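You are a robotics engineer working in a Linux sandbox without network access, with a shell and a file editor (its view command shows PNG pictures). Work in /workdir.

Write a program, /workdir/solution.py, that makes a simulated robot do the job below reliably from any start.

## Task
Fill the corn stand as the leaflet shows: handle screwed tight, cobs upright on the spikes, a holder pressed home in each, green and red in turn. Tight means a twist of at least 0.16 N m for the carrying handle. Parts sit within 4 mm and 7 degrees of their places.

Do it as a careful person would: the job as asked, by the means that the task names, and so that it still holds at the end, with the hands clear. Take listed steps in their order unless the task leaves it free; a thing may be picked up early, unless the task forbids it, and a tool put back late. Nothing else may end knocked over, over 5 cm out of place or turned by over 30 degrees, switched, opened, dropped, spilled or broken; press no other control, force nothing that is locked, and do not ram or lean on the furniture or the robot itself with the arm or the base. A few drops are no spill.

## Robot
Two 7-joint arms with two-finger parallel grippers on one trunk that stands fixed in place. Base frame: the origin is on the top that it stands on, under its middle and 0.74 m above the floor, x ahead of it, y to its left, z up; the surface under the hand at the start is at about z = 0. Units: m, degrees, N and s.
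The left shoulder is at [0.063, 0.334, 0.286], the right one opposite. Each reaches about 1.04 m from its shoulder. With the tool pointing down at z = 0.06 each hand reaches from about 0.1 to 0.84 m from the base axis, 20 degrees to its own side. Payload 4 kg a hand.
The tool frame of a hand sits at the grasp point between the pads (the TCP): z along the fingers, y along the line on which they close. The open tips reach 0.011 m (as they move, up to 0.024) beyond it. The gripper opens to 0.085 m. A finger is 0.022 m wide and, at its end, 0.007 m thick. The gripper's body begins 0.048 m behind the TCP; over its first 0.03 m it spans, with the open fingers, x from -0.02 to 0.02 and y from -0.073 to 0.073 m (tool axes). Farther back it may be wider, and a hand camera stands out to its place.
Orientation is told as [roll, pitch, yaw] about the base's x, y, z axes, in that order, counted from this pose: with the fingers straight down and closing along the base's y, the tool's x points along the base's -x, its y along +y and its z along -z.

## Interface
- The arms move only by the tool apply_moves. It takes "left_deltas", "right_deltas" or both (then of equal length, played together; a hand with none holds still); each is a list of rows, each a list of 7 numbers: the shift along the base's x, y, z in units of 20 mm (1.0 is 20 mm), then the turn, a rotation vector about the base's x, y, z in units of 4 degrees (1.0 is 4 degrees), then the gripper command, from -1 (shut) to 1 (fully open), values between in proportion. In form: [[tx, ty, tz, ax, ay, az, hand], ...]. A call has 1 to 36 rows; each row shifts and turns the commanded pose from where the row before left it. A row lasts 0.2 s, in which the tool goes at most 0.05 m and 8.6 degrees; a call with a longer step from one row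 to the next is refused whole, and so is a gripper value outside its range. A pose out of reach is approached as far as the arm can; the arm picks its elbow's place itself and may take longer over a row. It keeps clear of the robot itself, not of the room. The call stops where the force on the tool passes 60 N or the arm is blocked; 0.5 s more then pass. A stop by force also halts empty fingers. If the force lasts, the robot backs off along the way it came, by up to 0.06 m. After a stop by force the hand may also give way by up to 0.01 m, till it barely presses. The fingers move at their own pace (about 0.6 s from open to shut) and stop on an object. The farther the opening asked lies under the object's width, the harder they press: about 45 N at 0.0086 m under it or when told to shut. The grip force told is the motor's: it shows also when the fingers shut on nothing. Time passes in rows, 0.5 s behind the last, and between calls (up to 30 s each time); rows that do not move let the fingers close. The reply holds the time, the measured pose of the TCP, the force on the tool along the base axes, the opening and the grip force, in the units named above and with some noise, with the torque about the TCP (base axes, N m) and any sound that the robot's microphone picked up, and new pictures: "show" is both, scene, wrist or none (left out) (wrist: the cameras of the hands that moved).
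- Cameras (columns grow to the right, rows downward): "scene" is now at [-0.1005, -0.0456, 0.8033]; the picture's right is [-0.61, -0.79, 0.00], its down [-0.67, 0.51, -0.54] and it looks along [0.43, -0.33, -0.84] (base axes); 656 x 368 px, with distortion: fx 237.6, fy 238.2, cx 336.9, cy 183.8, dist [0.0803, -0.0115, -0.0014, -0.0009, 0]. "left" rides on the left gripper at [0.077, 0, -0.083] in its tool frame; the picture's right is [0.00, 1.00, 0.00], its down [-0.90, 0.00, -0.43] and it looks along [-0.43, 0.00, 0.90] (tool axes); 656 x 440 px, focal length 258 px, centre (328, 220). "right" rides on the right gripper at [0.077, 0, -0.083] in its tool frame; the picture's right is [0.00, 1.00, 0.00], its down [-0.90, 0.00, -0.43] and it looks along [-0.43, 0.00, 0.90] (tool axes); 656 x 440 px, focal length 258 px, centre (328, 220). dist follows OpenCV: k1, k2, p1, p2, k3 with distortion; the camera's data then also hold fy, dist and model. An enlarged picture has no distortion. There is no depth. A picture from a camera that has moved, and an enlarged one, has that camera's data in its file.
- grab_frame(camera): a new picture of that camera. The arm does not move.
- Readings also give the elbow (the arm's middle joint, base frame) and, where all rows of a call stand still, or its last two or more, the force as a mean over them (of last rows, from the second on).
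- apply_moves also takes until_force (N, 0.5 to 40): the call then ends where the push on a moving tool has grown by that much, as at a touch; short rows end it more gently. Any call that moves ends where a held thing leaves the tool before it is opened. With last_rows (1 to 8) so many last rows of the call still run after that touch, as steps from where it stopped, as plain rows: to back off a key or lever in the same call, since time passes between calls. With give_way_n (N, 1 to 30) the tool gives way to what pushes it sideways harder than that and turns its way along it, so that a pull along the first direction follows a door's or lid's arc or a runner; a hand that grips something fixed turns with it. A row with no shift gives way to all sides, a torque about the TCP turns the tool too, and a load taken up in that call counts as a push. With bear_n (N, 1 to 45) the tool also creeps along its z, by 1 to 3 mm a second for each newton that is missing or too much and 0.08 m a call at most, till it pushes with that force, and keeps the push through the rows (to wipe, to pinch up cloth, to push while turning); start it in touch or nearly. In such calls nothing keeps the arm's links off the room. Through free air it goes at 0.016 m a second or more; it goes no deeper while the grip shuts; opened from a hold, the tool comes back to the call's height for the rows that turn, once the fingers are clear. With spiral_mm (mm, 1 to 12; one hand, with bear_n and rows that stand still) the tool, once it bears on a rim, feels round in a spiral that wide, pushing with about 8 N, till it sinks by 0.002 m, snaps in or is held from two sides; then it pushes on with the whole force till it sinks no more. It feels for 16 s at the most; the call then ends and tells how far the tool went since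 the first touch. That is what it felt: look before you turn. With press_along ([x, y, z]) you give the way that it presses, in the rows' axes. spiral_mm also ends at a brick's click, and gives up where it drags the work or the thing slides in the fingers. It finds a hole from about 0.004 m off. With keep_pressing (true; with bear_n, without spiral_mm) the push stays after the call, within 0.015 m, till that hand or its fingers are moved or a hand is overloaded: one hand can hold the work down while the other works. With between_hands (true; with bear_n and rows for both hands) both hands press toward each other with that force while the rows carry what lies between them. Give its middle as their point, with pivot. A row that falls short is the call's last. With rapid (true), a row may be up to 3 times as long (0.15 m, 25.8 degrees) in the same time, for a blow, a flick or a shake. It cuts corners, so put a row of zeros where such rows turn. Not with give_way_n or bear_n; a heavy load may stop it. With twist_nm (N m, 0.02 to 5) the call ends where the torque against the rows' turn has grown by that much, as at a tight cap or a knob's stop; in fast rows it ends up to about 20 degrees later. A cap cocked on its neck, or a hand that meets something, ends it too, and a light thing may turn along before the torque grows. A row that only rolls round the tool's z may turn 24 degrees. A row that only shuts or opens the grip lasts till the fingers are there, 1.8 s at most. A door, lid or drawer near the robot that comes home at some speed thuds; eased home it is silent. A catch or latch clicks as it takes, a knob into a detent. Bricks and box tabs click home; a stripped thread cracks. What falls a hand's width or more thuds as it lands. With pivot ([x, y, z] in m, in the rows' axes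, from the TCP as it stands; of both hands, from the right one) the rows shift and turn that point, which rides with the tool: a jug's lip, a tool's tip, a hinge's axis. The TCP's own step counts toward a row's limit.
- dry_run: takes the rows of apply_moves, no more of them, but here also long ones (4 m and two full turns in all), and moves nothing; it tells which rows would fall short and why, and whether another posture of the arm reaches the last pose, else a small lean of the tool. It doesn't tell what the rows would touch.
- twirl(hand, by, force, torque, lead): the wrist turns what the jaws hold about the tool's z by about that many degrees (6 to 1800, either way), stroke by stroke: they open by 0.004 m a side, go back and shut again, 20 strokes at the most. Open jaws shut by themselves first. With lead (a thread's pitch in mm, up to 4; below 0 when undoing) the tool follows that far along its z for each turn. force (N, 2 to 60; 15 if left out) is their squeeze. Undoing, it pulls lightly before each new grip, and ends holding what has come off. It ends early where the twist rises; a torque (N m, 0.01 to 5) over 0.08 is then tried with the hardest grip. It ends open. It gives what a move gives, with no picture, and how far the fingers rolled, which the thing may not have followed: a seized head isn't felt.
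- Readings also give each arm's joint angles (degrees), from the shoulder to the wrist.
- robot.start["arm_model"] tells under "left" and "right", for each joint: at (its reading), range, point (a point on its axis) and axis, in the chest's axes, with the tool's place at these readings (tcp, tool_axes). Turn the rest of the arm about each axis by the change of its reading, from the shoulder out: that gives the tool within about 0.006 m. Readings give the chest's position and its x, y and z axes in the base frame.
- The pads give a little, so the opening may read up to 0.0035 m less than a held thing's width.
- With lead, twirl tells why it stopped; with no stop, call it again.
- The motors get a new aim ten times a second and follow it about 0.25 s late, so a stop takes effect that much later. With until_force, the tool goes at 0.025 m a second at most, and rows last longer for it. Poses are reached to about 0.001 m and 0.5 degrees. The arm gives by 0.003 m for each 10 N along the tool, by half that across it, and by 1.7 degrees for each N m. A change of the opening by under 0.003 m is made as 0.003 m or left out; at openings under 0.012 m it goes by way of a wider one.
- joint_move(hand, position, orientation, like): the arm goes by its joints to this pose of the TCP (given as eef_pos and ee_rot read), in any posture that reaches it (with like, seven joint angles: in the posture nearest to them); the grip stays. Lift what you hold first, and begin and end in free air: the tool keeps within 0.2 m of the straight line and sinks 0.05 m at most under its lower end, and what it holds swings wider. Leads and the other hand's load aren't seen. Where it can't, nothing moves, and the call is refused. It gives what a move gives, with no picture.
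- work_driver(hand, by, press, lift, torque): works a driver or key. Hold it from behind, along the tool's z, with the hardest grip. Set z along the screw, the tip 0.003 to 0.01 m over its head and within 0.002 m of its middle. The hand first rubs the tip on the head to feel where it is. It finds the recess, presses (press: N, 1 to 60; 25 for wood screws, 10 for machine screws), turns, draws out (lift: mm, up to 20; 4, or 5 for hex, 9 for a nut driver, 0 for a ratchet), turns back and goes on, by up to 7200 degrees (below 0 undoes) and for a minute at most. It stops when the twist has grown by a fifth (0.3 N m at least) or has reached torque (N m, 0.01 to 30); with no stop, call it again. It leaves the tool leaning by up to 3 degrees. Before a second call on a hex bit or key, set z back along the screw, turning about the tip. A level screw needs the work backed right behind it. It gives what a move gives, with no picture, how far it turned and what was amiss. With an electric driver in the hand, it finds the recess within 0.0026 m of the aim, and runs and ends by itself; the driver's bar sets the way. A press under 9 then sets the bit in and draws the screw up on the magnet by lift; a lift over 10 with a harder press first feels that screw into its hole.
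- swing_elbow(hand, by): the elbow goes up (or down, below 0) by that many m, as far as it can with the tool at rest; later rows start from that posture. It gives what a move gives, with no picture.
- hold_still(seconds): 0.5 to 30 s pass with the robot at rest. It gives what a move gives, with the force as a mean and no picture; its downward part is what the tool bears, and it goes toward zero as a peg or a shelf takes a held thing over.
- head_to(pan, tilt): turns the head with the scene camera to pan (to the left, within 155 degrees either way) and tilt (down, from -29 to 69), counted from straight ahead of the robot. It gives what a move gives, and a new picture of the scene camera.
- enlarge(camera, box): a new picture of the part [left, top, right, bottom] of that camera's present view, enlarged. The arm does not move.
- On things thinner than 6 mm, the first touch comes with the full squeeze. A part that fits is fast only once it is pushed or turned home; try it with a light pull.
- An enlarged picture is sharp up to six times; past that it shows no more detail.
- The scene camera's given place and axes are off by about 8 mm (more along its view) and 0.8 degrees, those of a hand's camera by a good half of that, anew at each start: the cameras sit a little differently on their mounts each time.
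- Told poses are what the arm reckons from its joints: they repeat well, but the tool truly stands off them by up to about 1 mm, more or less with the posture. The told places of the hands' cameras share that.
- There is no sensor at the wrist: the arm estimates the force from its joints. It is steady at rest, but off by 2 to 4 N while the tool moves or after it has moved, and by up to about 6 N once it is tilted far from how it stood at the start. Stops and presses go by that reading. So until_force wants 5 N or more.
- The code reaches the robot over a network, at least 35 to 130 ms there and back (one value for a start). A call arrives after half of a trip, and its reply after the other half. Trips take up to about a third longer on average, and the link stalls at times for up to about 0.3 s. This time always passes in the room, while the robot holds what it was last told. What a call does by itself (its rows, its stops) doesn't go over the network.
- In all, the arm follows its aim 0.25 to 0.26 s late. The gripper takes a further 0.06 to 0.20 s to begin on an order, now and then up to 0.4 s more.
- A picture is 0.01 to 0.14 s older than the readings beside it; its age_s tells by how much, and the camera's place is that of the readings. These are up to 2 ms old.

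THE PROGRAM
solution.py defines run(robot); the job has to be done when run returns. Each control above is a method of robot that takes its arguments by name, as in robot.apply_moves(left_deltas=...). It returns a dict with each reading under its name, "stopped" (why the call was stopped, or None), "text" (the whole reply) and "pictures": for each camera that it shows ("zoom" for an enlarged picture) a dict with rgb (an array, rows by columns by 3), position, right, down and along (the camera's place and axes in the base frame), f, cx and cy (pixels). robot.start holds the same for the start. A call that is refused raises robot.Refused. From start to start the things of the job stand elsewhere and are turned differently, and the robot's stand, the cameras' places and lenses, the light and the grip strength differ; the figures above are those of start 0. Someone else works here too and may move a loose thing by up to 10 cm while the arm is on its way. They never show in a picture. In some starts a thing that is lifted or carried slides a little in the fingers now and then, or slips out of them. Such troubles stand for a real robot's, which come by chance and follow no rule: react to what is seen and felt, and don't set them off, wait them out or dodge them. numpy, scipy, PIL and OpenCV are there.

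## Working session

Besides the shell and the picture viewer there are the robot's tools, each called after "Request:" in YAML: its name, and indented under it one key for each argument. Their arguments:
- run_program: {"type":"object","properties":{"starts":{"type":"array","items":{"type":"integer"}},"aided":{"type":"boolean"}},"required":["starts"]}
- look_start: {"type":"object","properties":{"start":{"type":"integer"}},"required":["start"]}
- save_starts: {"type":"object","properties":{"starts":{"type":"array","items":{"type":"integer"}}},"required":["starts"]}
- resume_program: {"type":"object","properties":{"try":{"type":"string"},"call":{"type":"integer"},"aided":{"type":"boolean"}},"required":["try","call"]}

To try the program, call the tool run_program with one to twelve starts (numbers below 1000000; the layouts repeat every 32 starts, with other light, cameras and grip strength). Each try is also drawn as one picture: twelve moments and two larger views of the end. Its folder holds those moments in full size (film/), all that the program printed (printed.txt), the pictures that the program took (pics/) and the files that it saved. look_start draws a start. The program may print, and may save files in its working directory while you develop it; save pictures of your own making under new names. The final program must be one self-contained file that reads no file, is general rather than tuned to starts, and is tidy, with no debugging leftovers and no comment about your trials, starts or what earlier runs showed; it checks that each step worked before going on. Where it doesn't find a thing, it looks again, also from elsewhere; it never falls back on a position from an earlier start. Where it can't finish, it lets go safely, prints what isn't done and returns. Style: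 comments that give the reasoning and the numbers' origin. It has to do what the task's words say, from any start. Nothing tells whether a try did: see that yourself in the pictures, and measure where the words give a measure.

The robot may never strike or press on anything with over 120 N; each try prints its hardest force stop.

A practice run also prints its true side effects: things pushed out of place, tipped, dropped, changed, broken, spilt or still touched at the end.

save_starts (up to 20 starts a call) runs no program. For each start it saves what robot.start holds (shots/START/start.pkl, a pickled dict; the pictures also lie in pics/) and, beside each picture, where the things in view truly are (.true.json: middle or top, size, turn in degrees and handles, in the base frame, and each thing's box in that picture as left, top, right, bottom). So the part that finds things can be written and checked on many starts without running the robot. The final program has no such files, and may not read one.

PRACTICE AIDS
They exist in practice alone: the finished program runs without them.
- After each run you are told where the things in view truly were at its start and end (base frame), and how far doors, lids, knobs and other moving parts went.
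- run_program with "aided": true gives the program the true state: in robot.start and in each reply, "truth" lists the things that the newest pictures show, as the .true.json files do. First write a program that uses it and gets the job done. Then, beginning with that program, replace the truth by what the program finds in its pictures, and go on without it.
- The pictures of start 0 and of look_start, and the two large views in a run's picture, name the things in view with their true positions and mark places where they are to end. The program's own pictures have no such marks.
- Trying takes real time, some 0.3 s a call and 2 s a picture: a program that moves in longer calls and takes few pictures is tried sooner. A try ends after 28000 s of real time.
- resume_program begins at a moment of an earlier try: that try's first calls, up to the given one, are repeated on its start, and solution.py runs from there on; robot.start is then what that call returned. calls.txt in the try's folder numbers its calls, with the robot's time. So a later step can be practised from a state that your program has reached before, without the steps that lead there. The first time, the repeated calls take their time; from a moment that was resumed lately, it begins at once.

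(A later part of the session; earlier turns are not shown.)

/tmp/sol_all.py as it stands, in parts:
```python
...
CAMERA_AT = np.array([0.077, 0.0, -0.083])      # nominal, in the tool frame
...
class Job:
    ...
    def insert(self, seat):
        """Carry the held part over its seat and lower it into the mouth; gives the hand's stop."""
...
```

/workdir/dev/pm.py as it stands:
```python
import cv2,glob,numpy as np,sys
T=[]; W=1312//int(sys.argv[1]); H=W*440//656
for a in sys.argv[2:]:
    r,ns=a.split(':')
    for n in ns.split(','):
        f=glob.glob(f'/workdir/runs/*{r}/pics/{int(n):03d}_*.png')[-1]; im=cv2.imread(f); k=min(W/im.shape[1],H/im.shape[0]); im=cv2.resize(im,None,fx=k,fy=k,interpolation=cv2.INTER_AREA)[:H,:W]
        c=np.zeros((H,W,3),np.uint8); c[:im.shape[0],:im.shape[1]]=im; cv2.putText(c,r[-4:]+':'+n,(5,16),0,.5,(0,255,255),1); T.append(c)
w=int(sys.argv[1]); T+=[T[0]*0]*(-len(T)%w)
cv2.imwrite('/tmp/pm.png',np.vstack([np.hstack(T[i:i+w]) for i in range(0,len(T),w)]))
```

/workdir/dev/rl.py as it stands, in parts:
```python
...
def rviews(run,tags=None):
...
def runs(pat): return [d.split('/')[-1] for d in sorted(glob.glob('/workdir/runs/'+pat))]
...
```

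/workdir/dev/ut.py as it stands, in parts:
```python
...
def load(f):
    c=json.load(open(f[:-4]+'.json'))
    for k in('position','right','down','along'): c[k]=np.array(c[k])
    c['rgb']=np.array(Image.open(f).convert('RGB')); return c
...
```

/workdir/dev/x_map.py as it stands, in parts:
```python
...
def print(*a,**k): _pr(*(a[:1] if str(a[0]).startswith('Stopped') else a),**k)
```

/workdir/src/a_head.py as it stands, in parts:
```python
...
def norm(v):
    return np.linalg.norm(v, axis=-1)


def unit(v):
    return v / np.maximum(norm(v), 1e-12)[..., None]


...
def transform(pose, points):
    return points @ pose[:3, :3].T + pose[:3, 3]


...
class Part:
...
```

Request:
run_program:
  starts: [5024,5025,5026,5027,5028,5029,5030,5031,5032,5033,5034]
  aided: false

```text
start 5024: the program ran to its end; ended at 1232 s after 543 calls; force stops 0; side effects: none; picture: runs/057_start5024/film.png
truly, at the start (base frame, m): corn stand middle [0.338, -0.382, 0.02], turned -5.0 degrees; corn cob middle [0.192, -0.054, 0.038], turned -88.0 degrees; corn cob middle [0.194, -0.122, 0.038], turned -48.0 degrees; corn cob middle [0.197, -0.19, 0.038], turned -8.0 degrees; corn cob middle [0.274, -0.051, 0.038], turned 32.0 degrees; corn cob middle [0.279, -0.187, 0.038], turned 72.0 degrees; corn cob middle [0.356, -0.048, 0.038], turned 112.0 degrees; corn cob middle [0.358, -0.116, 0.038], turned 152.0 degrees; corn cob middle [0.361, -0.184, 0.038], turned -168.0 degrees; carrying handle middle [0.37, -0.61, 0.101], turned 90.0 degrees; green corn holder middle [0.171, -0.395, 0.01], turned -7.0 degrees; green corn holder middle [0.48, -0.603, 0.01], turned -100.0 degrees; red corn holder middle [0.14, -0.724, 0.01], turned 161.0 degrees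; red corn holder middle [0.16, -0.302, 0.01], turned -115.0 degrees; holder block middle [0.315, -0.61, 0.018], turned -90.0 degrees; corn leaflet middle [0.585, -0.312, 0.133], turned -94.0 degrees
truly, at the end (base frame, m): corn stand middle [0.338, -0.382, 0.02], turned -5.0 degrees; corn cob middle [0.346, -0.304, 0.042], turned -93.0 degrees; corn cob middle [0.399, -0.331, 0.042], turned -103.0 degrees; corn cob middle [0.416, -0.389, 0.042], turned -133.0 degrees; corn cob middle [0.288, -0.322, 0.042], turned -44.0 degrees; corn cob middle [0.278, -0.432, 0.042], turned 22.0 degrees; corn cob middle [0.388, -0.442, 0.042], turned 102.0 degrees; corn cob middle [0.331, -0.46, 0.042], turned 57.0 degrees; corn cob middle [0.26, -0.374, 0.042], turned 137.0 degrees; carrying handle middle [0.338, -0.382, 0.093], turned 152.0 degrees; green corn holder middle [0.331, -0.46, 0.085], turned -81.0 degrees; green corn holder middle [0.346, -0.304, 0.085], turned 78.0 degrees; green corn holder middle [0.416, -0.389, 0.085], turned -71.0 degrees; green corn holder middle [0.26, -0.374, 0.085], turned 99.0 degrees; red corn holder middle [0.399, -0.331, 0.085], turned 56.0 degrees; red corn holder middle [0.288, -0.322, 0.085], turned 82.0 degrees
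Done: the handle is tight, and all cobs and holders show in their places.

start 5025: the program ran to its end; ended at 1090 s after 495 calls; force stops 0; side effects: none; picture: runs/057_start5025/film.png
truly, at the start (base frame, m): corn stand middle [0.31, -0.57, 0.02], turned -90.0 degrees; corn cob middle [0.278, -0.256, 0.038], turned -92.0 degrees; corn cob middle [0.276, -0.324, 0.038], turned -52.0 degrees; corn cob middle [0.274, -0.391, 0.038], turned -12.0 degrees; corn cob middle [0.36, -0.258, 0.038], turned 28.0 degrees; corn cob middle [0.356, -0.394, 0.038], turned 68.0 degrees; corn cob middle [0.442, -0.26, 0.038], turned 108.0 degrees; corn cob middle [0.44, -0.328, 0.038], turned 148.0 degrees; corn cob middle [0.438, -0.396, 0.038], turned -172.0 degrees; carrying handle middle [0.37, -0.81, 0.101], turned 90.0 degrees; green corn holder middle [0.473, -0.525, 0.01], turned 3.0 degrees; green corn holder middle [0.117, -0.941, 0.01], turned -118.0 degrees; green corn holder middle [0.141, -0.812, 0.01], turned -114.0 degrees; green corn holder middle [0.453, -0.775, 0.01], turned -45.0 degrees; red corn holder middle [0.255, -0.832, 0.033], turned -144.0 degrees; red corn holder middle [0.31, -0.939, 0.01], turned 57.0 degrees
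truly, at the end (base frame, m): corn stand middle [0.31, -0.57, 0.02], turned -90.0 degrees; corn cob middle [0.388, -0.569, 0.042], turned -167.0 degrees; corn cob middle [0.366, -0.625, 0.042], turned 8.0 degrees; corn cob middle [0.365, -0.514, 0.042], turned 28.0 degrees; corn cob middle [0.231, -0.571, 0.042], turned 24.0 degrees; corn cob middle [0.31, -0.648, 0.042], turned 78.0 degrees; corn cob middle [0.255, -0.515, 0.042], turned 49.0 degrees; corn cob middle [0.31, -0.491, 0.042], turned 98.0 degrees; corn cob middle [0.254, -0.626, 0.042], turned -142.0 degrees; carrying handle middle [0.31, -0.57, 0.093], turned 63.0 degrees; green corn holder middle [0.388, -0.569, 0.085], turned 58.0 degrees; green corn holder middle [0.232, -0.571, 0.085], turned -129.0 degrees; green corn holder middle [0.31, -0.491, 0.085], turned 22.0 degrees; green corn holder middle [0.31, -0.648, 0.085], turned -148.0 degrees; red corn holder middle [0.255, -0.515, 0.085], turned -154.0 degrees; red corn holder middle [0.254, -0.626, 0.085], turned -136.0 degrees
Done: the handle is tight, and all cobs and holders show in their places.

start 5026: the program ran to its end; ended at 1332 s after 598 calls; force stops 0; side effects: none; picture: runs/057_start5026/film.png
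truly, at the start (base frame, m): corn stand middle [0.31, -0.37, 0.02], turned -90.0 degrees; corn cob middle [0.203, -0.042, 0.038], turned -89.0 degrees; corn cob middle [0.204, -0.11, 0.038], turned -49.0 degrees; corn cob middle [0.206, -0.178, 0.038], turned -9.0 degrees; corn cob middle [0.285, -0.041, 0.038], turned 31.0 degrees; corn cob middle [0.288, -0.177, 0.038], turned 71.0 degrees; corn cob middle [0.367, -0.039, 0.038], turned 111.0 degrees; corn cob middle [0.368, -0.107, 0.038], turned 151.0 degrees; corn cob middle [0.37, -0.175, 0.038], turned -169.0 degrees; carrying handle middle [0.37, -0.61, 0.101], turned 90.0 degrees; green corn holder middle [0.144, -0.463, 0.01], turned -147.0 degrees; green corn holder middle [0.513, -0.568, 0.01], turned -100.0 degrees; green corn holder middle [0.152, -0.686, 0.01], turned -122.0 degrees; green corn holder middle [0.128, -0.556, 0.01], turned -166.0 degrees; red corn holder middle [0.061, -0.519, 0.01], turned -101.0 degrees; red corn holder middle [0.152, -0.392, 0.01], turned 142.0 degrees
truly, at the end (base frame, m): corn stand middle [0.31, -0.37, 0.02], turned -90.0 degrees; corn cob middle [0.31, -0.449, 0.042], turned 176.0 degrees; corn cob middle [0.389, -0.371, 0.042], turned -134.0 degrees; corn cob middle [0.365, -0.426, 0.042], turned 7.0 degrees; corn cob middle [0.255, -0.426, 0.042], turned 26.0 degrees; corn cob middle [0.366, -0.315, 0.042], turned 72.0 degrees; corn cob middle [0.256, -0.315, 0.042], turned 49.0 degrees; corn cob middle [0.232, -0.371, 0.042], turned -38.0 degrees; corn cob middle [0.311, -0.292, 0.042], turned 106.0 degrees; carrying handle middle [0.31, -0.37, 0.093], turned 152.0 degrees; green corn holder middle [0.311, -0.292, 0.085], turned 79.0 degrees; green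 corn holder middle [0.232, -0.371, 0.085], turned -110.0 degrees; green corn holder middle [0.389, -0.371, 0.085], turned -105.0 degrees; green corn holder middle [0.31, -0.449, 0.085], turned -81.0 degrees; red corn holder middle [0.366, -0.315, 0.085], turned -52.0 degrees; red corn holder middle [0.365, -0.426, 0.085], turned -60.0 degrees
Trouble: the red part slipped out of the fingers
Trouble: the fingers shut on nothing
Trouble: the green part slipped out of the fingers
Done: the handle is tight, and all cobs and holders show in their places.

start 5027: the program ran to its end; ended at 2255 s after 996 calls; force stops 0; side effects: none; picture: runs/057_start5027/film.png
truly, at the start (base frame, m): corn stand middle [0.31, -0.57, 0.02], turned -90.0 degrees; corn cob middle [0.238, -0.237, 0.038], turned -90.0 degrees; corn cob middle [0.238, -0.305, 0.038], turned -50.0 degrees; corn cob middle [0.238, -0.373, 0.038], turned -10.0 degrees; corn cob middle [0.32, -0.237, 0.038], turned 30.0 degrees; corn cob middle [0.32, -0.373, 0.038], turned 70.0 degrees; corn cob middle [0.402, -0.237, 0.038], turned 110.0 degrees; corn cob middle [0.402, -0.305, 0.038], turned 150.0 degrees; corn cob middle [0.402, -0.373, 0.038], turned -170.0 degrees; carrying handle middle [0.37, -0.81, 0.101], turned 90.0 degrees; green corn holder middle [0.146, -0.626, 0.01], turned -60.0 degrees; green corn holder middle [0.222, -0.948, 0.01], turned -62.0 degrees; green corn holder middle [0.079, -0.79, 0.01], turned -143.0 degrees; green corn holder middle [0.297, -0.739, 0.033], turned 130.0 degrees; red corn holder middle [0.465, -0.597, 0.01], turned -34.0 degrees; red corn holder middle [0.082, -0.704, 0.01], turned -172.0 degrees
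truly, at the end (base frame, m): corn stand middle [0.313, -0.564, 0.02], turned -90.0 degrees; corn cob middle [0.369, -0.509, 0.042], turned -125.0 degrees; corn cob middle [0.392, -0.564, 0.042], turned -97.0 degrees; corn cob middle [0.368, -0.62, 0.042], turned 165.0 degrees; corn cob middle [0.257, -0.62, 0.042], turned 30.0 degrees; corn cob middle [0.313, -0.643, 0.042], turned 80.0 degrees; corn cob middle [0.258, -0.509, 0.042], turned 65.0 degrees; corn cob middle [0.235, -0.565, 0.042], turned 145.0 degrees; corn cob middle [0.313, -0.487, 0.042], turned 118.0 degrees; carrying handle middle [0.313, -0.564, 0.093], turned 62.0 degrees; green corn holder middle [0.313, -0.643, 0.085], turned -122.0 degrees; green corn holder middle [0.313, -0.487, 0.085], turned 14.0 degrees; green corn holder middle [0.235, -0.565, 0.085], turned -128.0 degrees; green corn holder middle [0.33, -0.685, 0.01], turned 50.0 degrees; red corn holder middle [0.258, -0.509, 0.085], turned 26.0 degrees; red corn holder middle [0.257, -0.62, 0.085], turned -140.0 degrees
Trouble: the green part is not where it was seen
Trouble: the cob part slipped out of the fingers
Trouble: the cob part slipped out of the fingers
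Trouble: the red part slipped out of the fingers
Trouble: the green holder didn't snap home
Trouble: found no grasp
Trouble: found no grasp
Trouble: found no grasp
Trouble: found no grasp
Trouble: found no grasp
Trouble: found no grasp
Trouble: found no grasp
Trouble: found no grasp
Trouble: found no grasp
Trouble: found no grasp
Stopped, as a step has failed ten times. Not done: green part on spike 1, red part on spike 2

start 5028: the program ran to its end; ended at 1185 s after 515 calls; force stops 0; side effects: none; picture: runs/057_start5028/film.png
truly, at the start (base frame, m): corn stand middle [0.308, -0.366, 0.02], turned -90.0 degrees; corn cob middle [0.277, -0.06, 0.038], turned -88.0 degrees; corn cob middle [0.28, -0.128, 0.038], turned -48.0 degrees; corn cob middle [0.283, -0.196, 0.038], turned -8.0 degrees; corn cob middle [0.359, -0.057, 0.038], turned 32.0 degrees; corn cob middle [0.365, -0.192, 0.038], turned 72.0 degrees; corn cob middle [0.441, -0.053, 0.038], turned 112.0 degrees; corn cob middle [0.444, -0.121, 0.038], turned 152.0 degrees; corn cob middle [0.447, -0.189, 0.038], turned -168.0 degrees; carrying handle middle [0.37, -0.61, 0.101], turned 90.0 degrees; green corn holder middle [0.467, -0.532, 0.01], turned -89.0 degrees; green corn holder middle [0.475, -0.393, 0.01], turned 179.0 degrees; green corn holder middle [0.376, -0.773, 0.01], turned -126.0 degrees; red corn holder middle [0.305, -0.542, 0.033], turned 90.0 degrees; red corn holder middle [0.239, -0.811, 0.01], turned -110.0 degrees; red corn holder middle [0.09, -0.717, 0.01], turned 148.0 degrees
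truly, at the end (base frame, m): corn stand middle [0.308, -0.366, 0.02], turned -90.0 degrees; corn cob middle [0.229, -0.366, 0.042], turned 52.0 degrees; corn cob middle [0.362, -0.422, 0.042], turned -153.0 degrees; corn cob middle [0.252, -0.311, 0.042], turned -43.0 degrees; corn cob middle [0.363, -0.311, 0.042], turned 32.0 degrees; corn cob middle [0.385, -0.366, 0.042], turned 18.0 degrees; corn cob middle [0.308, -0.287, 0.042], turned 108.0 degrees; corn cob middle [0.307, -0.445, 0.042], turned 103.0 degrees; corn cob middle [0.252, -0.422, 0.042], turned -163.0 degrees; carrying handle middle [0.308, -0.366, 0.093], turned 157.0 degrees; green corn holder middle [0.385, -0.366, 0.085], turned -71.0 degrees; green corn holder middle [0.307, -0.445, 0.085], turned -76.0 degrees; green corn holder middle [0.308, -0.287, 0.085], turned 61.0 degrees; green corn holder middle [0.229, -0.366, 0.085], turned -119.0 degrees; red corn holder middle [0.363, -0.311, 0.085], turned 105.0 degrees; red corn holder middle [0.252, -0.311, 0.085], turned 109.0 degrees
Done: the handle is tight, and all cobs and holders show in their places.

start 5029: the program ran to its end; ended at 1665 s after 738 calls; force stops 0; side effects: none; picture: runs/057_start5029/film.png
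truly, at the start (base frame, m): corn stand middle [0.09, -0.634, 0.02], turned -90.0 degrees; corn cob middle [0.198, -0.296, 0.038], turned -98.0 degrees; corn cob middle [0.188, -0.364, 0.038], turned -58.0 degrees; corn cob middle [0.178, -0.431, 0.038], turned -18.0 degrees; corn cob middle [0.279, -0.309, 0.038], turned 22.0 degrees; corn cob middle [0.259, -0.443, 0.038], turned 62.0 degrees; corn cob middle [0.361, -0.321, 0.038], turned 102.0 degrees; corn cob middle [0.351, -0.388, 0.038], turned 142.0 degrees; corn cob middle [0.341, -0.455, 0.038], turned -178.0 degrees; carrying handle middle [0.32, -0.86, 0.101], turned 90.0 degrees; green corn holder middle [0.247, -0.536, 0.01], turned -116.0 degrees; green corn holder middle [0.316, -0.655, 0.01], turned 100.0 degrees; green corn holder middle [0.378, -0.724, 0.01], turned 104.0 degrees; green corn holder middle [0.342, -1.022, 0.01], turned 77.0 degrees; red corn holder middle [0.288, -0.719, 0.01], turned 82.0 degrees; red corn holder middle [0.269, -0.993, 0.01], turned -75.0 degrees
truly, at the end (base frame, m): corn stand middle [0.09, -0.634, 0.02], turned -90.0 degrees; corn cob middle [0.089, -0.556, 0.042], turned -179.0 degrees; corn cob middle [0.034, -0.69, 0.042], turned 35.0 degrees; corn cob middle [0.011, -0.634, 0.042], turned -78.0 degrees; corn cob middle [0.145, -0.69, 0.042], turned -43.0 degrees; corn cob middle [0.089, -0.713, 0.042], turned 22.0 degrees; corn cob middle [0.146, -0.579, 0.042], turned 56.0 degrees; corn cob middle [0.167, -0.634, 0.042], turned 91.0 degrees; corn cob middle [0.034, -0.579, 0.042], turned 117.0 degrees; carrying handle middle [0.09, -0.634, 0.093], turned 124.0 degrees; green corn holder middle [0.179, -0.552, 0.026], turned -164.0 degrees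; green corn holder middle [0.089, -0.556, 0.085], turned -170.0 degrees; green corn holder middle [0.011, -0.634, 0.085], turned -151.0 degrees; green corn holder middle [0.167, -0.634, 0.085], turned 51.0 degrees; red corn holder middle [0.034, -0.579, 0.085], turned 168.0 degrees; red corn holder middle [0.146, -0.579, 0.085], turned -19.0 degrees
Trouble: the cob part slipped out of the fingers
Trouble: the green part slipped out of the fingers
Trouble: found no green part
Trouble: found no green part
Trouble: found no green part
Trouble: found no green part
Trouble: found no green part
Trouble: found no green part
Trouble: found no green part
Trouble: found no green part
Trouble: found no green part
Stopped, as a step has failed ten times. Not done: red part on spike 6, green part on spike 7, red part on spike 8

start 5030: the program ran to its end; ended at 1249 s after 539 calls; force stops 0; side effects: none; picture: runs/057_start5030/film.png
truly, at the start (base frame, m): corn stand middle [0.31, -0.57, 0.02], turned -90.0 degrees; corn cob middle [0.219, -0.254, 0.038], turned -90.0 degrees; corn cob middle [0.218, -0.322, 0.038], turned -50.0 degrees; corn cob middle [0.218, -0.39, 0.038], turned -10.0 degrees; corn cob middle [0.301, -0.255, 0.038], turned 30.0 degrees; corn cob middle [0.3, -0.391, 0.038], turned 70.0 degrees; corn cob middle [0.383, -0.255, 0.038], turned 110.0 degrees; corn cob middle [0.382, -0.323, 0.038], turned 150.0 degrees; corn cob middle [0.382, -0.391, 0.038], turned -170.0 degrees; carrying handle middle [0.37, -0.81, 0.101], turned 90.0 degrees; green corn holder middle [0.462, -0.627, 0.01], turned -71.0 degrees; green corn holder middle [0.472, -0.834, 0.01], turned -36.0 degrees; green corn holder middle [0.335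, -0.702, 0.01], turned -67.0 degrees; green corn holder middle [0.244, -0.982, 0.01], turned -32.0 degrees; red corn holder middle [0.458, -0.526, 0.01], turned 38.0 degrees; red corn holder middle [0.097, -0.598, 0.01], turned 70.0 degrees
truly, at the end (base frame, m): corn stand middle [0.31, -0.57, 0.02], turned -90.0 degrees; corn cob middle [0.366, -0.515, 0.042], turned -125.0 degrees; corn cob middle [0.365, -0.626, 0.042], turned -20.0 degrees; corn cob middle [0.388, -0.571, 0.042], turned -22.0 degrees; corn cob middle [0.254, -0.625, 0.042], turned 45.0 degrees; corn cob middle [0.309, -0.649, 0.042], turned 64.0 degrees; corn cob middle [0.255, -0.515, 0.042], turned 49.0 degrees; corn cob middle [0.311, -0.493, 0.042], turned 100.0 degrees; corn cob middle [0.231, -0.57, 0.042], turned -176.0 degrees; carrying handle middle [0.31, -0.57, 0.093], turned 69.0 degrees; green corn holder middle [0.309, -0.649, 0.085], turned -126.0 degrees; green corn holder middle [0.388, -0.571, 0.085], turned -101.0 degrees; green corn holder middle [0.231, -0.57, 0.085], turned -106.0 degrees; green corn holder middle [0.311, -0.493, 0.085], turned 25.0 degrees; red corn holder middle [0.365, -0.626, 0.085], turned -111.0 degrees; red corn holder middle [0.254, -0.626, 0.085], turned -139.0 degrees
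Trouble: the green part can't be taken as planned
Done: the handle is tight, and all cobs and holders show in their places.

start 5031: the program ran to its end; ended at 1243 s after 554 calls; force stops 0; side effects: none; picture: runs/057_start5031/film.png
truly, at the start (base frame, m): corn stand middle [0.31, -0.57, 0.02], turned -90.0 degrees; corn cob middle [0.274, -0.243, 0.038], turned -92.0 degrees; corn cob middle [0.271, -0.311, 0.038], turned -52.0 degrees; corn cob middle [0.268, -0.379, 0.038], turned -12.0 degrees; corn cob middle [0.356, -0.247, 0.038], turned 28.0 degrees; corn cob middle [0.35, -0.383, 0.038], turned 68.0 degrees; corn cob middle [0.438, -0.25, 0.038], turned 108.0 degrees; corn cob middle [0.435, -0.318, 0.038], turned 148.0 degrees; corn cob middle [0.432, -0.386, 0.038], turned -172.0 degrees; carrying handle middle [0.37, -0.81, 0.101], turned 90.0 degrees; green corn holder middle [0.139, -0.727, 0.01], turned -176.0 degrees; green corn holder middle [0.476, -0.609, 0.01], turned -121.0 degrees; green corn holder middle [0.167, -0.81, 0.01], turned 38.0 degrees; green corn holder middle [0.307, -0.954, 0.01], turned -55.0 degrees; red corn holder middle [0.464, -0.52, 0.01], turned -145.0 degrees; red corn holder middle [0.472, -0.691, 0.01], turned 73.0 degrees
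truly, at the end (base frame, m): corn stand middle [0.31, -0.57, 0.02], turned -90.0 degrees; corn cob middle [0.365, -0.516, 0.042], turned -127.0 degrees; corn cob middle [0.365, -0.626, 0.042], turned -142.0 degrees; corn cob middle [0.388, -0.571, 0.042], turned -25.0 degrees; corn cob middle [0.232, -0.571, 0.042], turned -101.0 degrees; corn cob middle [0.31, -0.649, 0.042], turned 78.0 degrees; corn cob middle [0.255, -0.516, 0.042], turned 63.0 degrees; corn cob middle [0.311, -0.492, 0.042], turned 98.0 degrees; corn cob middle [0.255, -0.626, 0.042], turned -140.0 degrees; carrying handle middle [0.31, -0.57, 0.093], turned 63.0 degrees; green corn holder middle [0.232, -0.571, 0.085], turned -112.0 degrees; green corn holder middle [0.31, -0.649, 0.085], turned -119.0 degrees; green corn holder middle [0.311, -0.492, 0.086], turned 25.0 degrees; green corn holder middle [0.388, -0.571, 0.085], turned -98.0 degrees; red corn holder middle [0.255, -0.626, 0.085], turned -155.0 degrees; red corn holder middle [0.365, -0.626, 0.085], turned -132.0 degrees
Done: the handle is tight, and all cobs and holders show in their places.

start 5032: the program ran to its end; ended at 1343 s after 550 calls; force stops 0; side effects: none; picture: runs/057_start5032/film.png
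truly, at the start (base frame, m): corn stand middle [0.26, -0.37, 0.02], turned -90.0 degrees; corn cob middle [0.16, -0.064, 0.038], turned -89.0 degrees; corn cob middle [0.161, -0.132, 0.038], turned -49.0 degrees; corn cob middle [0.161, -0.2, 0.038], turned -9.0 degrees; corn cob middle [0.242, -0.063, 0.038], turned 31.0 degrees; corn cob middle [0.243, -0.199, 0.038], turned 71.0 degrees; corn cob middle [0.324, -0.062, 0.038], turned 111.0 degrees; corn cob middle [0.325, -0.13, 0.038], turned 151.0 degrees; corn cob middle [0.325, -0.198, 0.038], turned -169.0 degrees; carrying handle middle [0.32, -0.61, 0.101], turned 90.0 degrees; green corn holder middle [0.06, -0.705, 0.01], turned -168.0 degrees; green corn holder middle [0.414, -0.415, 0.01], turned 154.0 degrees; green corn holder middle [0.088, -0.541, 0.01], turned -134.0 degrees; red corn holder middle [0.354, -0.742, 0.01], turned -35.0 degrees; red corn holder middle [0.04, -0.601, 0.01], turned 163.0 degrees; red corn holder middle [0.406, -0.564, 0.01], turned -65.0 degrees
truly, at the end (base frame, m): corn stand middle [0.257, -0.367, 0.02], turned -91.0 degrees; corn cob middle [0.259, -0.288, 0.042], turned -164.0 degrees; corn cob middle [0.256, -0.445, 0.042], turned -109.0 degrees; corn cob middle [0.203, -0.31, 0.042], turned -44.0 degrees; corn cob middle [0.201, -0.421, 0.042], turned 6.0 degrees; corn cob middle [0.312, -0.423, 0.042], turned 11.0 degrees; corn cob middle [0.179, -0.365, 0.042], turned -80.0 degrees; corn cob middle [0.314, -0.312, 0.042], turned 105.0 degrees; corn cob middle [0.336, -0.368, 0.042], turned -145.0 degrees; carrying handle middle [0.257, -0.367, 0.093], turned -172.0 degrees; green corn holder middle [0.179, -0.365, 0.085], turned 71.0 degrees; green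 corn holder middle [0.336, -0.368, 0.085], turned 170.0 degrees; green corn holder middle [0.259, -0.288, 0.085], turned 107.0 degrees; green corn holder middle [0.256, -0.445, 0.085], turned -110.0 degrees; red corn holder middle [0.203, -0.31, 0.085], turned 108.0 degrees; red corn holder middle [0.314, -0.312, 0.085], turned 69.0 degrees
Trouble: the fingers shut on nothing
Done: the handle is tight, and all cobs and holders show in their places.

start 5033: the program ran to its end; ended at 1200 s after 544 calls; force stops 0; side effects: none; picture: runs/057_start5033/film.png
truly, at the start (base frame, m): corn stand middle [0.31, -0.57, 0.02], turned -90.0 degrees; corn cob middle [0.279, -0.267, 0.038], turned -89.0 degrees; corn cob middle [0.28, -0.335, 0.038], turned -49.0 degrees; corn cob middle [0.28, -0.403, 0.038], turned -9.0 degrees; corn cob middle [0.361, -0.266, 0.038], turned 31.0 degrees; corn cob middle [0.362, -0.402, 0.038], turned 71.0 degrees; corn cob middle [0.443, -0.265, 0.038], turned 111.0 degrees; corn cob middle [0.444, -0.333, 0.038], turned 151.0 degrees; corn cob middle [0.444, -0.401, 0.038], turned -169.0 degrees; carrying handle middle [0.363, -0.798, 0.101], turned 87.0 degrees; green corn holder middle [0.472, -0.756, 0.01], turned -43.0 degrees; green corn holder middle [0.141, -0.96, 0.01], turned -51.0 degrees; green corn holder middle [0.065, -0.678, 0.01], turned -92.0 degrees; green corn holder middle [0.464, -0.864, 0.01], turned -63.0 degrees; red corn holder middle [0.481, -0.58, 0.01], turned 64.0 degrees; red corn holder middle [0.482, -0.658, 0.01], turned -101.0 degrees
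truly, at the end (base frame, m): corn stand middle [0.31, -0.57, 0.02], turned -90.0 degrees; corn cob middle [0.366, -0.626, 0.042], turned -179.0 degrees; corn cob middle [0.389, -0.57, 0.042], turned -69.0 degrees; corn cob middle [0.366, -0.515, 0.042], turned 28.0 degrees; corn cob middle [0.311, -0.491, 0.042], turned -9.0 degrees; corn cob middle [0.232, -0.571, 0.042], turned 93.0 degrees; corn cob middle [0.255, -0.515, 0.042], turned 66.0 degrees; corn cob middle [0.31, -0.649, 0.042], turned 100.0 degrees; corn cob middle [0.255, -0.626, 0.042], turned -128.0 degrees; carrying handle middle [0.31, -0.57, 0.093], turned 73.0 degrees; green corn holder middle [0.31, -0.649, 0.085], turned -121.0 degrees; green corn holder middle [0.232, -0.571, 0.085], turned -111.0 degrees; green corn holder middle [0.389, -0.57, 0.085], turned 60.0 degrees; green corn holder middle [0.311, -0.491, 0.085], turned -7.0 degrees; red corn holder middle [0.366, -0.515, 0.085], turned 42.0 degrees; red corn holder middle [0.366, -0.626, 0.086], turned 52.0 degrees
Trouble: the fingers shut on nothing
Done: the handle is tight, and all cobs and holders show in their places.

start 5034: the program ran to its end; ended at 1250 s after 536 calls; force stops 0; side effects: none; picture: runs/057_start5034/film.png
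truly, at the start (base frame, m): corn stand middle [0.205, -0.58, 0.02], turned 178.0 degrees; corn cob middle [0.218, -0.26, 0.038], turned -84.0 degrees; corn cob middle [0.225, -0.328, 0.038], turned -44.0 degrees; corn cob middle [0.233, -0.395, 0.038], turned -4.0 degrees; corn cob middle [0.3, -0.251, 0.038], turned 36.0 degrees; corn cob middle [0.314, -0.386, 0.038], turned 76.0 degrees; corn cob middle [0.381, -0.242, 0.038], turned 116.0 degrees; corn cob middle [0.388, -0.31, 0.038], turned 156.0 degrees; corn cob middle [0.396, -0.378, 0.038], turned -164.0 degrees; carrying handle middle [0.37, -0.81, 0.101], turned 90.0 degrees; green corn holder middle [0.44, -0.58, 0.01], turned 121.0 degrees; green corn holder middle [0.123, -0.757, 0.01], turned -155.0 degrees; green corn holder middle [0.207, -0.746, 0.01], turned 178.0 degrees; green corn holder middle [0.468, -0.852, 0.01], turned 122.0 degrees; red corn holder middle [0.381, -0.53, 0.01], turned -51.0 degrees; red corn holder middle [0.406, -0.64, 0.01], turned -52.0 degrees
truly, at the end (base frame, m): corn stand middle [0.206, -0.58, 0.02], turned 177.0 degrees; corn cob middle [0.203, -0.659, 0.042], turned -147.0 degrees; corn cob middle [0.149, -0.634, 0.042], turned -84.0 degrees; corn cob middle [0.259, -0.639, 0.042], turned -38.0 degrees; corn cob middle [0.264, -0.528, 0.042], turned -53.0 degrees; corn cob middle [0.284, -0.584, 0.042], turned 132.0 degrees; corn cob middle [0.21, -0.503, 0.042], turned 76.0 degrees; corn cob middle [0.129, -0.577, 0.042], turned 168.0 degrees; corn cob middle [0.153, -0.524, 0.042], turned 122.0 degrees; carrying handle middle [0.206, -0.58, 0.093], turned 39.0 degrees; green corn holder middle [0.129, -0.577, 0.085], turned -149.0 degrees; green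 corn holder middle [0.21, -0.503, 0.085], turned 59.0 degrees; green corn holder middle [0.203, -0.659, 0.085], turned -1.0 degrees; green corn holder middle [0.284, -0.585, 0.085], turned 20.0 degrees; red corn holder middle [0.259, -0.639, 0.085], turned 11.0 degrees; red corn holder middle [0.153, -0.524, 0.085], turned 58.0 degrees
Trouble: the fingers shut on nothing
Done: the handle is tight, and all cobs and holders show in their places.
```

```bash
cd /workdir; ls runs/057_start5027/film runs/057_start5027 | tr '\n' ' '; ls runs/057_start5027/pics/*.png | wc -l; ls runs/057_start5029/pics/*.png | wc -l; grep -n "bear_n" runs/057_start5027/calls.txt | tail -9 | cut -c1-200; ls runs/057_start5027/pics | grep png | sort -n | awk -F_ '$1>640 && $1<860' | tr '\n' ' ' | sed 's/.png//g'; echo; ls runs/057_start5029/pics | grep png | sort -n | tail -130 | head -50 | tr '\n' ' '| sed 's/.png//g'
```

```text
runs/057_start5027: calls.txt film film.png pics printed.txt solution.py  runs/057_start5027/film: 00_0s.png 01_46s.png 02_107s.png 03_263s.png 04_364s.png 05_514s.png 06_802s.png 07_1112s.png 08_1377s.png 09_1610s.png 10_2004s.png 11_2255s.png 260
196
661_zoom 665_right 667_right 669_right 671_right 673_right 675_right 678_zoom 680_zoom 682_zoom 684_zoom 696_zoom 700_zoom 716_zoom 717_zoom 733_zoom 736_zoom 750_zoom 762_zoom 763_zoom 778_zoom 781_zoom 795_zoom 802_zoom 803_zoom 818_zoom 823_zoom 826_right 828_right 830_right 832_right 834_right 836_right 839_zoom 841_zoom 843_zoom 845_zoom 849_zoom 852_right 854_right 856_right 858_right 
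321_zoom 330_zoom 339_zoom 347_zoom 358_zoom 361_zoom 371_zoom 372_zoom 385_zoom 388_zoom 399_zoom 400_zoom 413_zoom 417_zoom 431_zoom 432_zoom 450_zoom 453_zoom 466_zoom 477_zoom 478_zoom 495_zoom 498_zoom 511_zoom 521_zoom 522_zoom 535_zoom 538_zoom 547_zoom 550_right 552_right 555_right 557_right 559_right 561_right 564_zoom 566_zoom 568_zoom 570_zoom 574_zoom 577_right 579_right 581_right 583_right 585_right 587_right 590_zoom 592_zoom 595_zoom 597_zoom 
```

```bash
cd /workdir && python dev/pm.py 4 057_start5027:795,803,818,839,841,843,845 057_start5029:547,564,566,568,570; head -3 runs/057_start5027/calls.txt; sed -n '690,722p' runs/057_start5027/calls.txt | cut -c1-110
```

```text
1 0.8 s apply_moves
2 4.3 s apply_moves
3 5.0 s apply_moves
690 1529.0 s apply_moves
691 1531.8 s apply_moves
692 1532.7 s apply_moves
693 1534.8 s apply_moves
694 1537.0 s apply_moves
695 1540.5 s joint_move
696 1540.5 s enlarge
697 1541.8 s apply_moves
698 1545.4 s apply_moves
699 1547.9 s apply_moves
700 1549.1 s apply_moves
701 1551.2 s apply_moves
702 1553.8 s joint_move
703 1556.0 s joint_move
704 1558.2 s joint_move
705 1560.4 s joint_move
706 1561.4 s joint_move
707 1562.5 s joint_move
708 1562.6 s enlarge
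709 1562.7 s enlarge
710 1563.6 s apply_moves
711 1566.9 s apply_moves
712 1569.9 s apply_moves
713 1571.3 s apply_moves
714 1573.1 s apply_moves
715 1574.8 s apply_moves
716 1575.8 s apply_moves
717 1576.7 s apply_moves
718 1577.7 s apply_moves
719 1578.6 s apply_moves
720 1579.5 s apply_moves
721 1580.5 s apply_moves
722 1582.6 s apply_moves
```

View /tmp/pm.png

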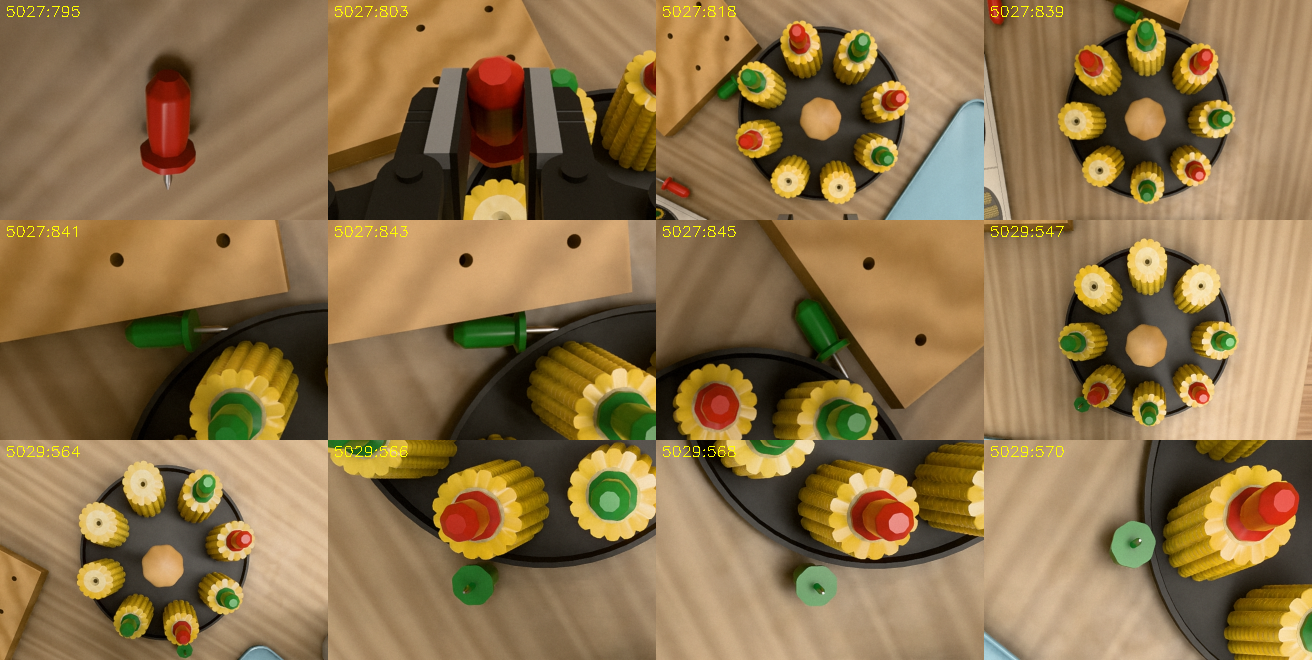

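```bash
cd /workdir && python dev/pm.py 4 057_start5027:696,700,716,717,733,736,684,678; sed -n '676,690p;722,730p' runs/057_start5027/calls.txt | tr '\n' ';'; grep -h "didn't snap" runs/0[3-5]*/printed.txt | wc -l;  grep -l "didn't snap" runs/0[3-5]*/printed.txt | tr '\n' ' '; ls -d runs/0[3-5]* | wc -l
```

```text
676 1487.3 s apply_moves;677 1488.3 s apply_moves;678 1490.4 s apply_moves;679 1492.9 s joint_move;680 1493.0 s enlarge;681 1507.5 s apply_moves;682 1510.3 s joint_move;683 1510.3 s enlarge;684 1511.2 s apply_moves;685 1514.7 s apply_moves;686 1517.3 s apply_moves;687 1518.4 s apply_moves;688 1520.6 s apply_moves;689 1525.6 s joint_move;690 1529.0 s apply_moves;722 1582.6 s apply_moves;723 1585.2 s joint_move;724 1585.2 s enlarge;725 1597.3 s apply_moves;726 1605.4 s joint_move;727 1605.4 s enlarge;728 1606.2 s apply_moves;729 1609.8 s apply_moves;730 1612.5 s apply_moves;6
runs/042_start3026/printed.txt runs/057_start5027/printed.txt 156
```

View /tmp/pm.png

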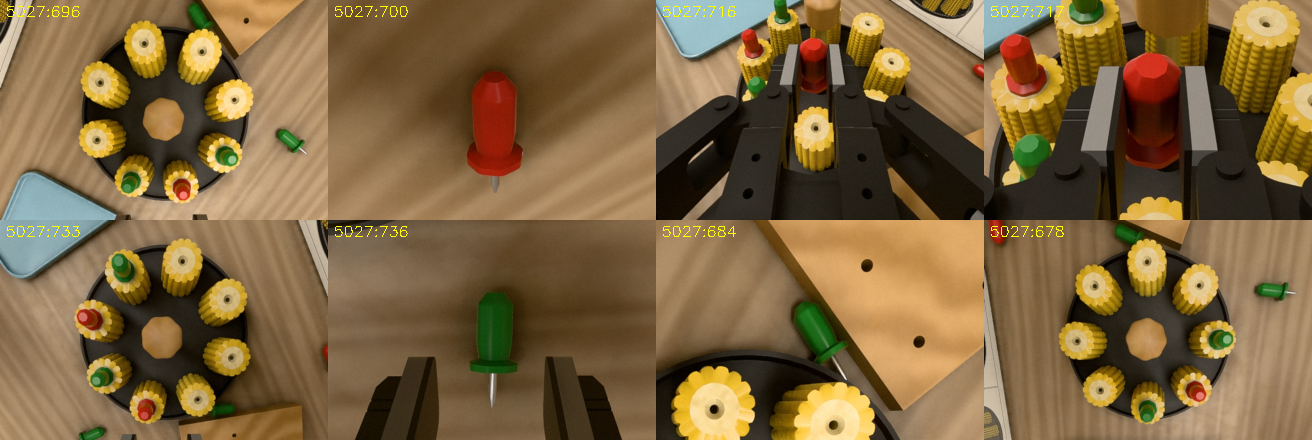

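```bash
cd /workdir && python - <<'E'
import glob,json,cv2,numpy as np,sys
sys.path.insert(0,'dev')
from ut import load
T=[]
for f in sorted(glob.glob('runs/057_start5027/pics/*_zoom.png')):
    n=int(f.split('/')[-1][:3]) if f.split('/')[-1][3]=='_' else 9999
    if n>680: continue
    c=load(f); p=np.array(c['position'])
    if p[2]>.3 and np.linalg.norm(p[:2]-[.31,-.57])<.13 and c['f']<800: T.append(n)
print(T)
E
ls runs/057_start5027/pics | grep png | sort -n | awk -F_ '$1>590 && $1<662' | tr '\n' ' ' | sed 's/.png//g'
```

```text
[26, 35, 70, 71, 87, 149, 167, 201, 241, 265, 277, 294, 322, 347, 371, 395, 409, 425, 453, 542, 554, 571, 588, 603, 616, 628, 661, 678]
603_zoom 607_zoom 616_zoom 617_zoom 628_zoom 631_zoom 639_zoom 640_zoom 661_zoom 
```

```bash
cd /workdir && python dev/pm.py 3 057_start5027:616,617,628,631,639,640; sed -n '618,654p' runs/057_start5027/calls.txt | awk '{printf "%s %s %s; ",$1,$2,substr($4,1,3)}'
```

```text
618 1383.6 joi; 619 1383.6 gra; 620 1385.8 joi; 621 1385.9 gra; 622 1388.0 joi; 623 1388.0 gra; 624 1393.1 joi; 625 1396.5 joi; 626 1396.5 enl; 627 1399.3 joi; 628 1399.3 enl; 629 1401.4 joi; 630 1401.5 enl; 631 1404.9 joi; 632 1405.0 enl; 633 1409.3 app; 634 1410.6 joi; 635 1414.1 app; 636 1416.9 app; 637 1418.0 app; 638 1419.8 app; 639 1420.7 app; 640 1421.6 app; 641 1423.2 app; 642 1425.3 app; 643 1426.8 joi; 644 1426.8 enl; 645 1434.4 app; 646 1437.1 joi; 647 1440.2 joi; 648 1440.3 enl; 649 1441.3 app; 650 1444.7 app; 651 1447.4 app; 652 1448.5 app; 653 1450.7 app; 654 1453.3 joi; 
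```

View /tmp/pm.png

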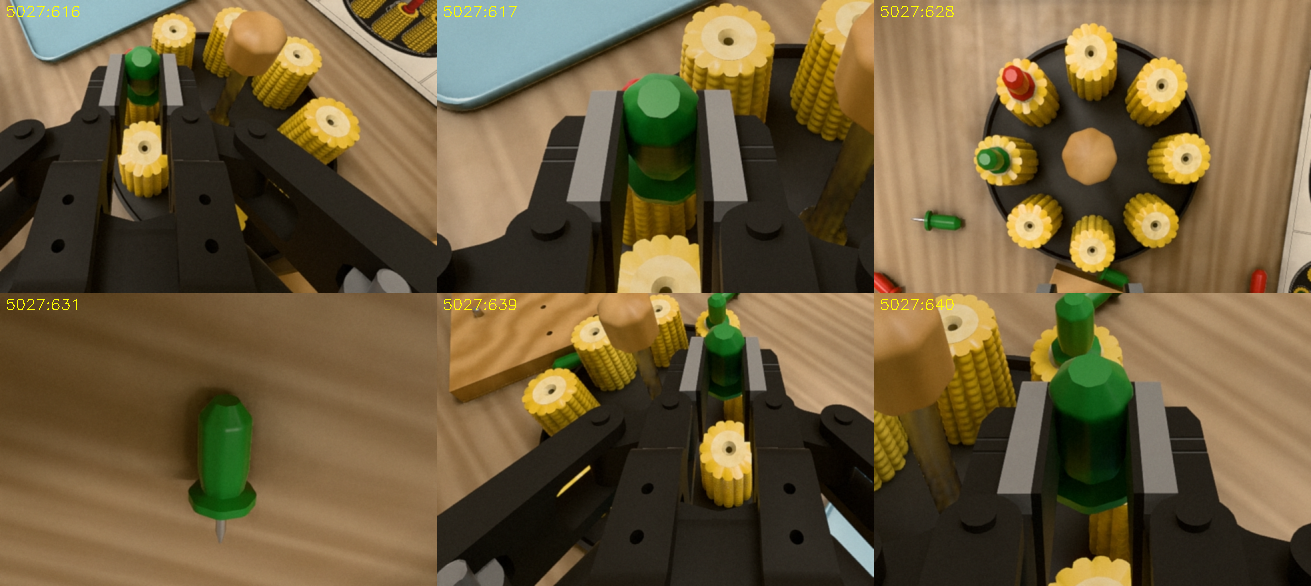

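```bash
cd /workdir && ls runs/057_start5027/pics | grep png | sort -n | awk -F_ '$1>80 && $1<270' | tr '\n' ' ' | sed 's/.png//g; s/_zoom/z/g; s/_right/r/g'; python dev/pm.py 4 057_start5027:87,149,167,201,241,265,294,453
```

```text
087z 090z 103z 115z 127z 139z 141z 143z 145z 149z 153r 155r 157r 159r 161r 163r 167z 169z 171z 173z 188r 190r 192r 195r 197r 199r 201z 203z 205z 207z 211z 213z 215z 220z 230z 241z 244z 255z 265z 268z 
```

View /tmp/pm.png

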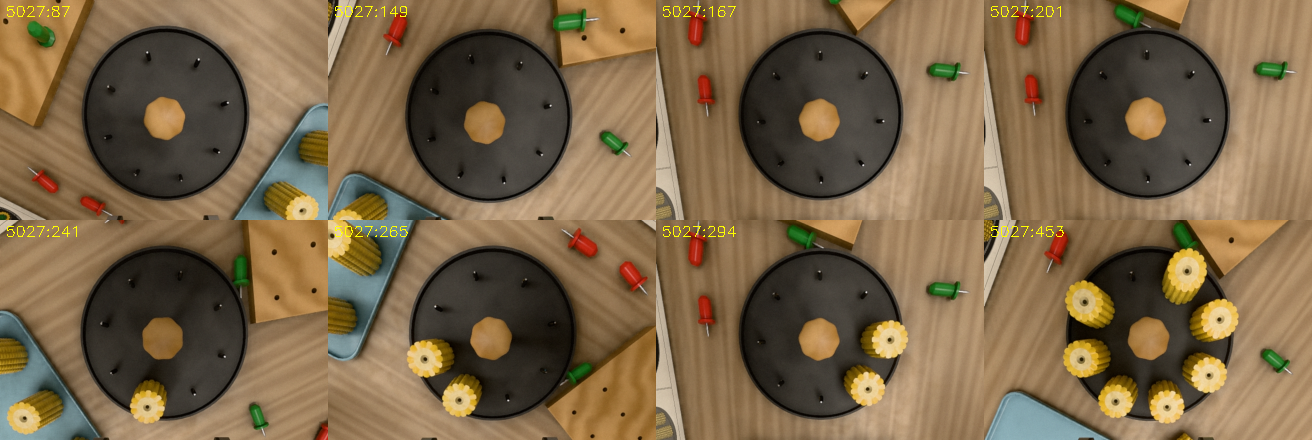

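```bash
cd /workdir && sort runs/042_start3026/printed.txt | uniq -c | cut -c1-120; cat dev/t_plan.py | head -20; cat dev/x_inj.py; grep -n "cob" src/d_room.py | head -0; grep -h "examine cob\|look_again cob" runs/04[0-9]*/log.txt runs/05*/log.txt | grep -o "\-> cob.*" | awk -F'[][]' '{split($4,a," "); z=a[3]; k=(z>0.8)?"up":(z<-0.8)?"inv":"lying"; c[k]++} END{for(k in c) print k,c[k]}'
```

```text
      1 Stopped, as a step has failed ten times. Not done: handle, cob part on spike 1, cob part on spike 2, cob part on
      4 Trouble: found no grasp
      5 Trouble: the green holder didn't snap home
      1 Trouble: the green part slipped out of the fingers
      1 t 2648 cpu 277 pics 175
import sys; sys.path.insert(0,'/workdir/dev')
from rl import *
from multiprocessing import Pool
import types
K=Kinematics(pickle.load(open('/workdir/shots/0/start.pkl','rb')))
def room(l):
    R=Room(K.shoulder); R.scenery=[Prism(*(p if len(p)==10 else np.insert(p,8,np.inf))) for p in l['scenery']]; R.filled=list(l['filled']); R.far_end=.52; R.slabs={k:Slab(k,p) for k,p in l['slabs'].items()}; R.loose=[Part(**p) for p in l['loose']]; R.bare=np.ones(GROUND.shape[:2]); return R
D={}
for d in sorted(glob.glob('/workdir/runs/0[23]*/log.pkl')):
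    try: D[int(d.split('start')[1].split('/')[0])%32]=room(next(l for l in pickle.load(open(d,'rb')) if l['tag']=='look_again' and len(l['loose'])==17))
    except Exception: pass
class FArm:
    def __init__(s): s.joints=np.array([0,4,0,85,0,81,0.]); s.aim=s.pose=K.forward(s.joints)[0]; s.opening=s.jaws=.085; s.force=np.zeros(3)
    def grip(s,o): s.jaws=o; s.opening=o if o else max(s.opening-.016,.0156)
    def line(s,g,*a,**k):
        q=K.continued(s.joints,g)
        if q is not None: s.joints=q
        s.aim=s.pose=g
    def rows(s,*a,**k): pass
class F(Job):
import os
_rng=np.random.default_rng(int(os.getcwd().split('start')[-1])); _mode=[None]; _cnt={}
def _drop(J,v):
    A=J.arm; _log('INJECT',_mode[0],J.held.moved(A.pose)); print('inject',_mode[0],J.held.kind); _mode[0]=None
    A.jaws=A.opening+.005; A.line(shifted(A.aim,v+1e-5),max(norm(v)/3,1e-3)); A.line(shifted(A.aim,.03*UP),.012); A.grip(0.); J.check_hold('left the tool')
_p=Job.pick; _r=Job.rise; _s=Job.swing; _l=Job.lower
def pick(J,part,plan):
    k=part.kind; _cnt[k]=_cnt.get(k,0)+1; p=(.6 if _cnt[k]==1 else 0) if k=='handle' else .3
    _mode[0]=_rng.choice(['lift','travel','seat'],p=[.2,.7,.1]) if _rng.random()<p else None
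    return _p(J,part,plan)
def rise(J,h=RISE):
    if J.held and _mode[0]=='lift': _r(J,_rng.uniform(.02,.08)); _drop(J,.02*UP+.003*heading(_rng.uniform(0,360)))
    return _r(J,h)
def swing(J,a,b,goal=None):
    if J.held and _mode[0]=='travel' and _rng.random()<.25:
        f=_rng.uniform(.1,.9); _s(J,a,a+f*(b-a)); F=J.kinematics.forward
        _drop(J,.02*unit(F(a+(f+.02)*(b-a))[0][:3,3]-F(a+f*(b-a))[0][:3,3]))
    return _s(J,a,b,goal)
def lower(J,goal):
    if J.held and _mode[0]=='seat': J.arm.line(shifted(goal,_rng.uniform(.03,.08)*UP),.005); _drop(J,0*UP)
    return _l(J,goal)
Job.pick,Job.rise,Job.swing,Job.lower=pick,rise,swing,lower
lying 61
up 714
```

```bash
cd /workdir/dev && cat > t_und.py <<'E'
from rl import *
C=[]
for r in runs('04[5-9]*')+runs('05[0-6]*'):
    try: L=pickle.load(open(f'/workdir/runs/{r}/log.pkl','rb'))
    except Exception: continue
    for i,l in enumerate(L):
        if l['tag'] in('look_again','examine'):
            eye=transform(l['tool'],CAMERA_AT)
            for p in l['loose']:
                p=Part(**p)
                if p.kind=='cob' and not p.upright and norm(eye-p.foot)<.25: C.append((p.axis@unit(eye-p.middle),r,i))
C.sort(); print(len(C),[round(c[0],2) for c in C[:4]])
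ims=[]
for c,r,i in C[:3]+C[-1:]:
    v=next(itertools.islice(rviews(r),i,None)); ims.append(cv2.resize(v.rgb,(328,220)))
cv2.imwrite('/tmp/pm.png',np.hstack(ims)[...,::-1])
E
python t_und.py
```

```text
23 [np.float64(-0.59), np.float64(-0.56), np.float64(-0.52), np.float64(-0.42)]
```

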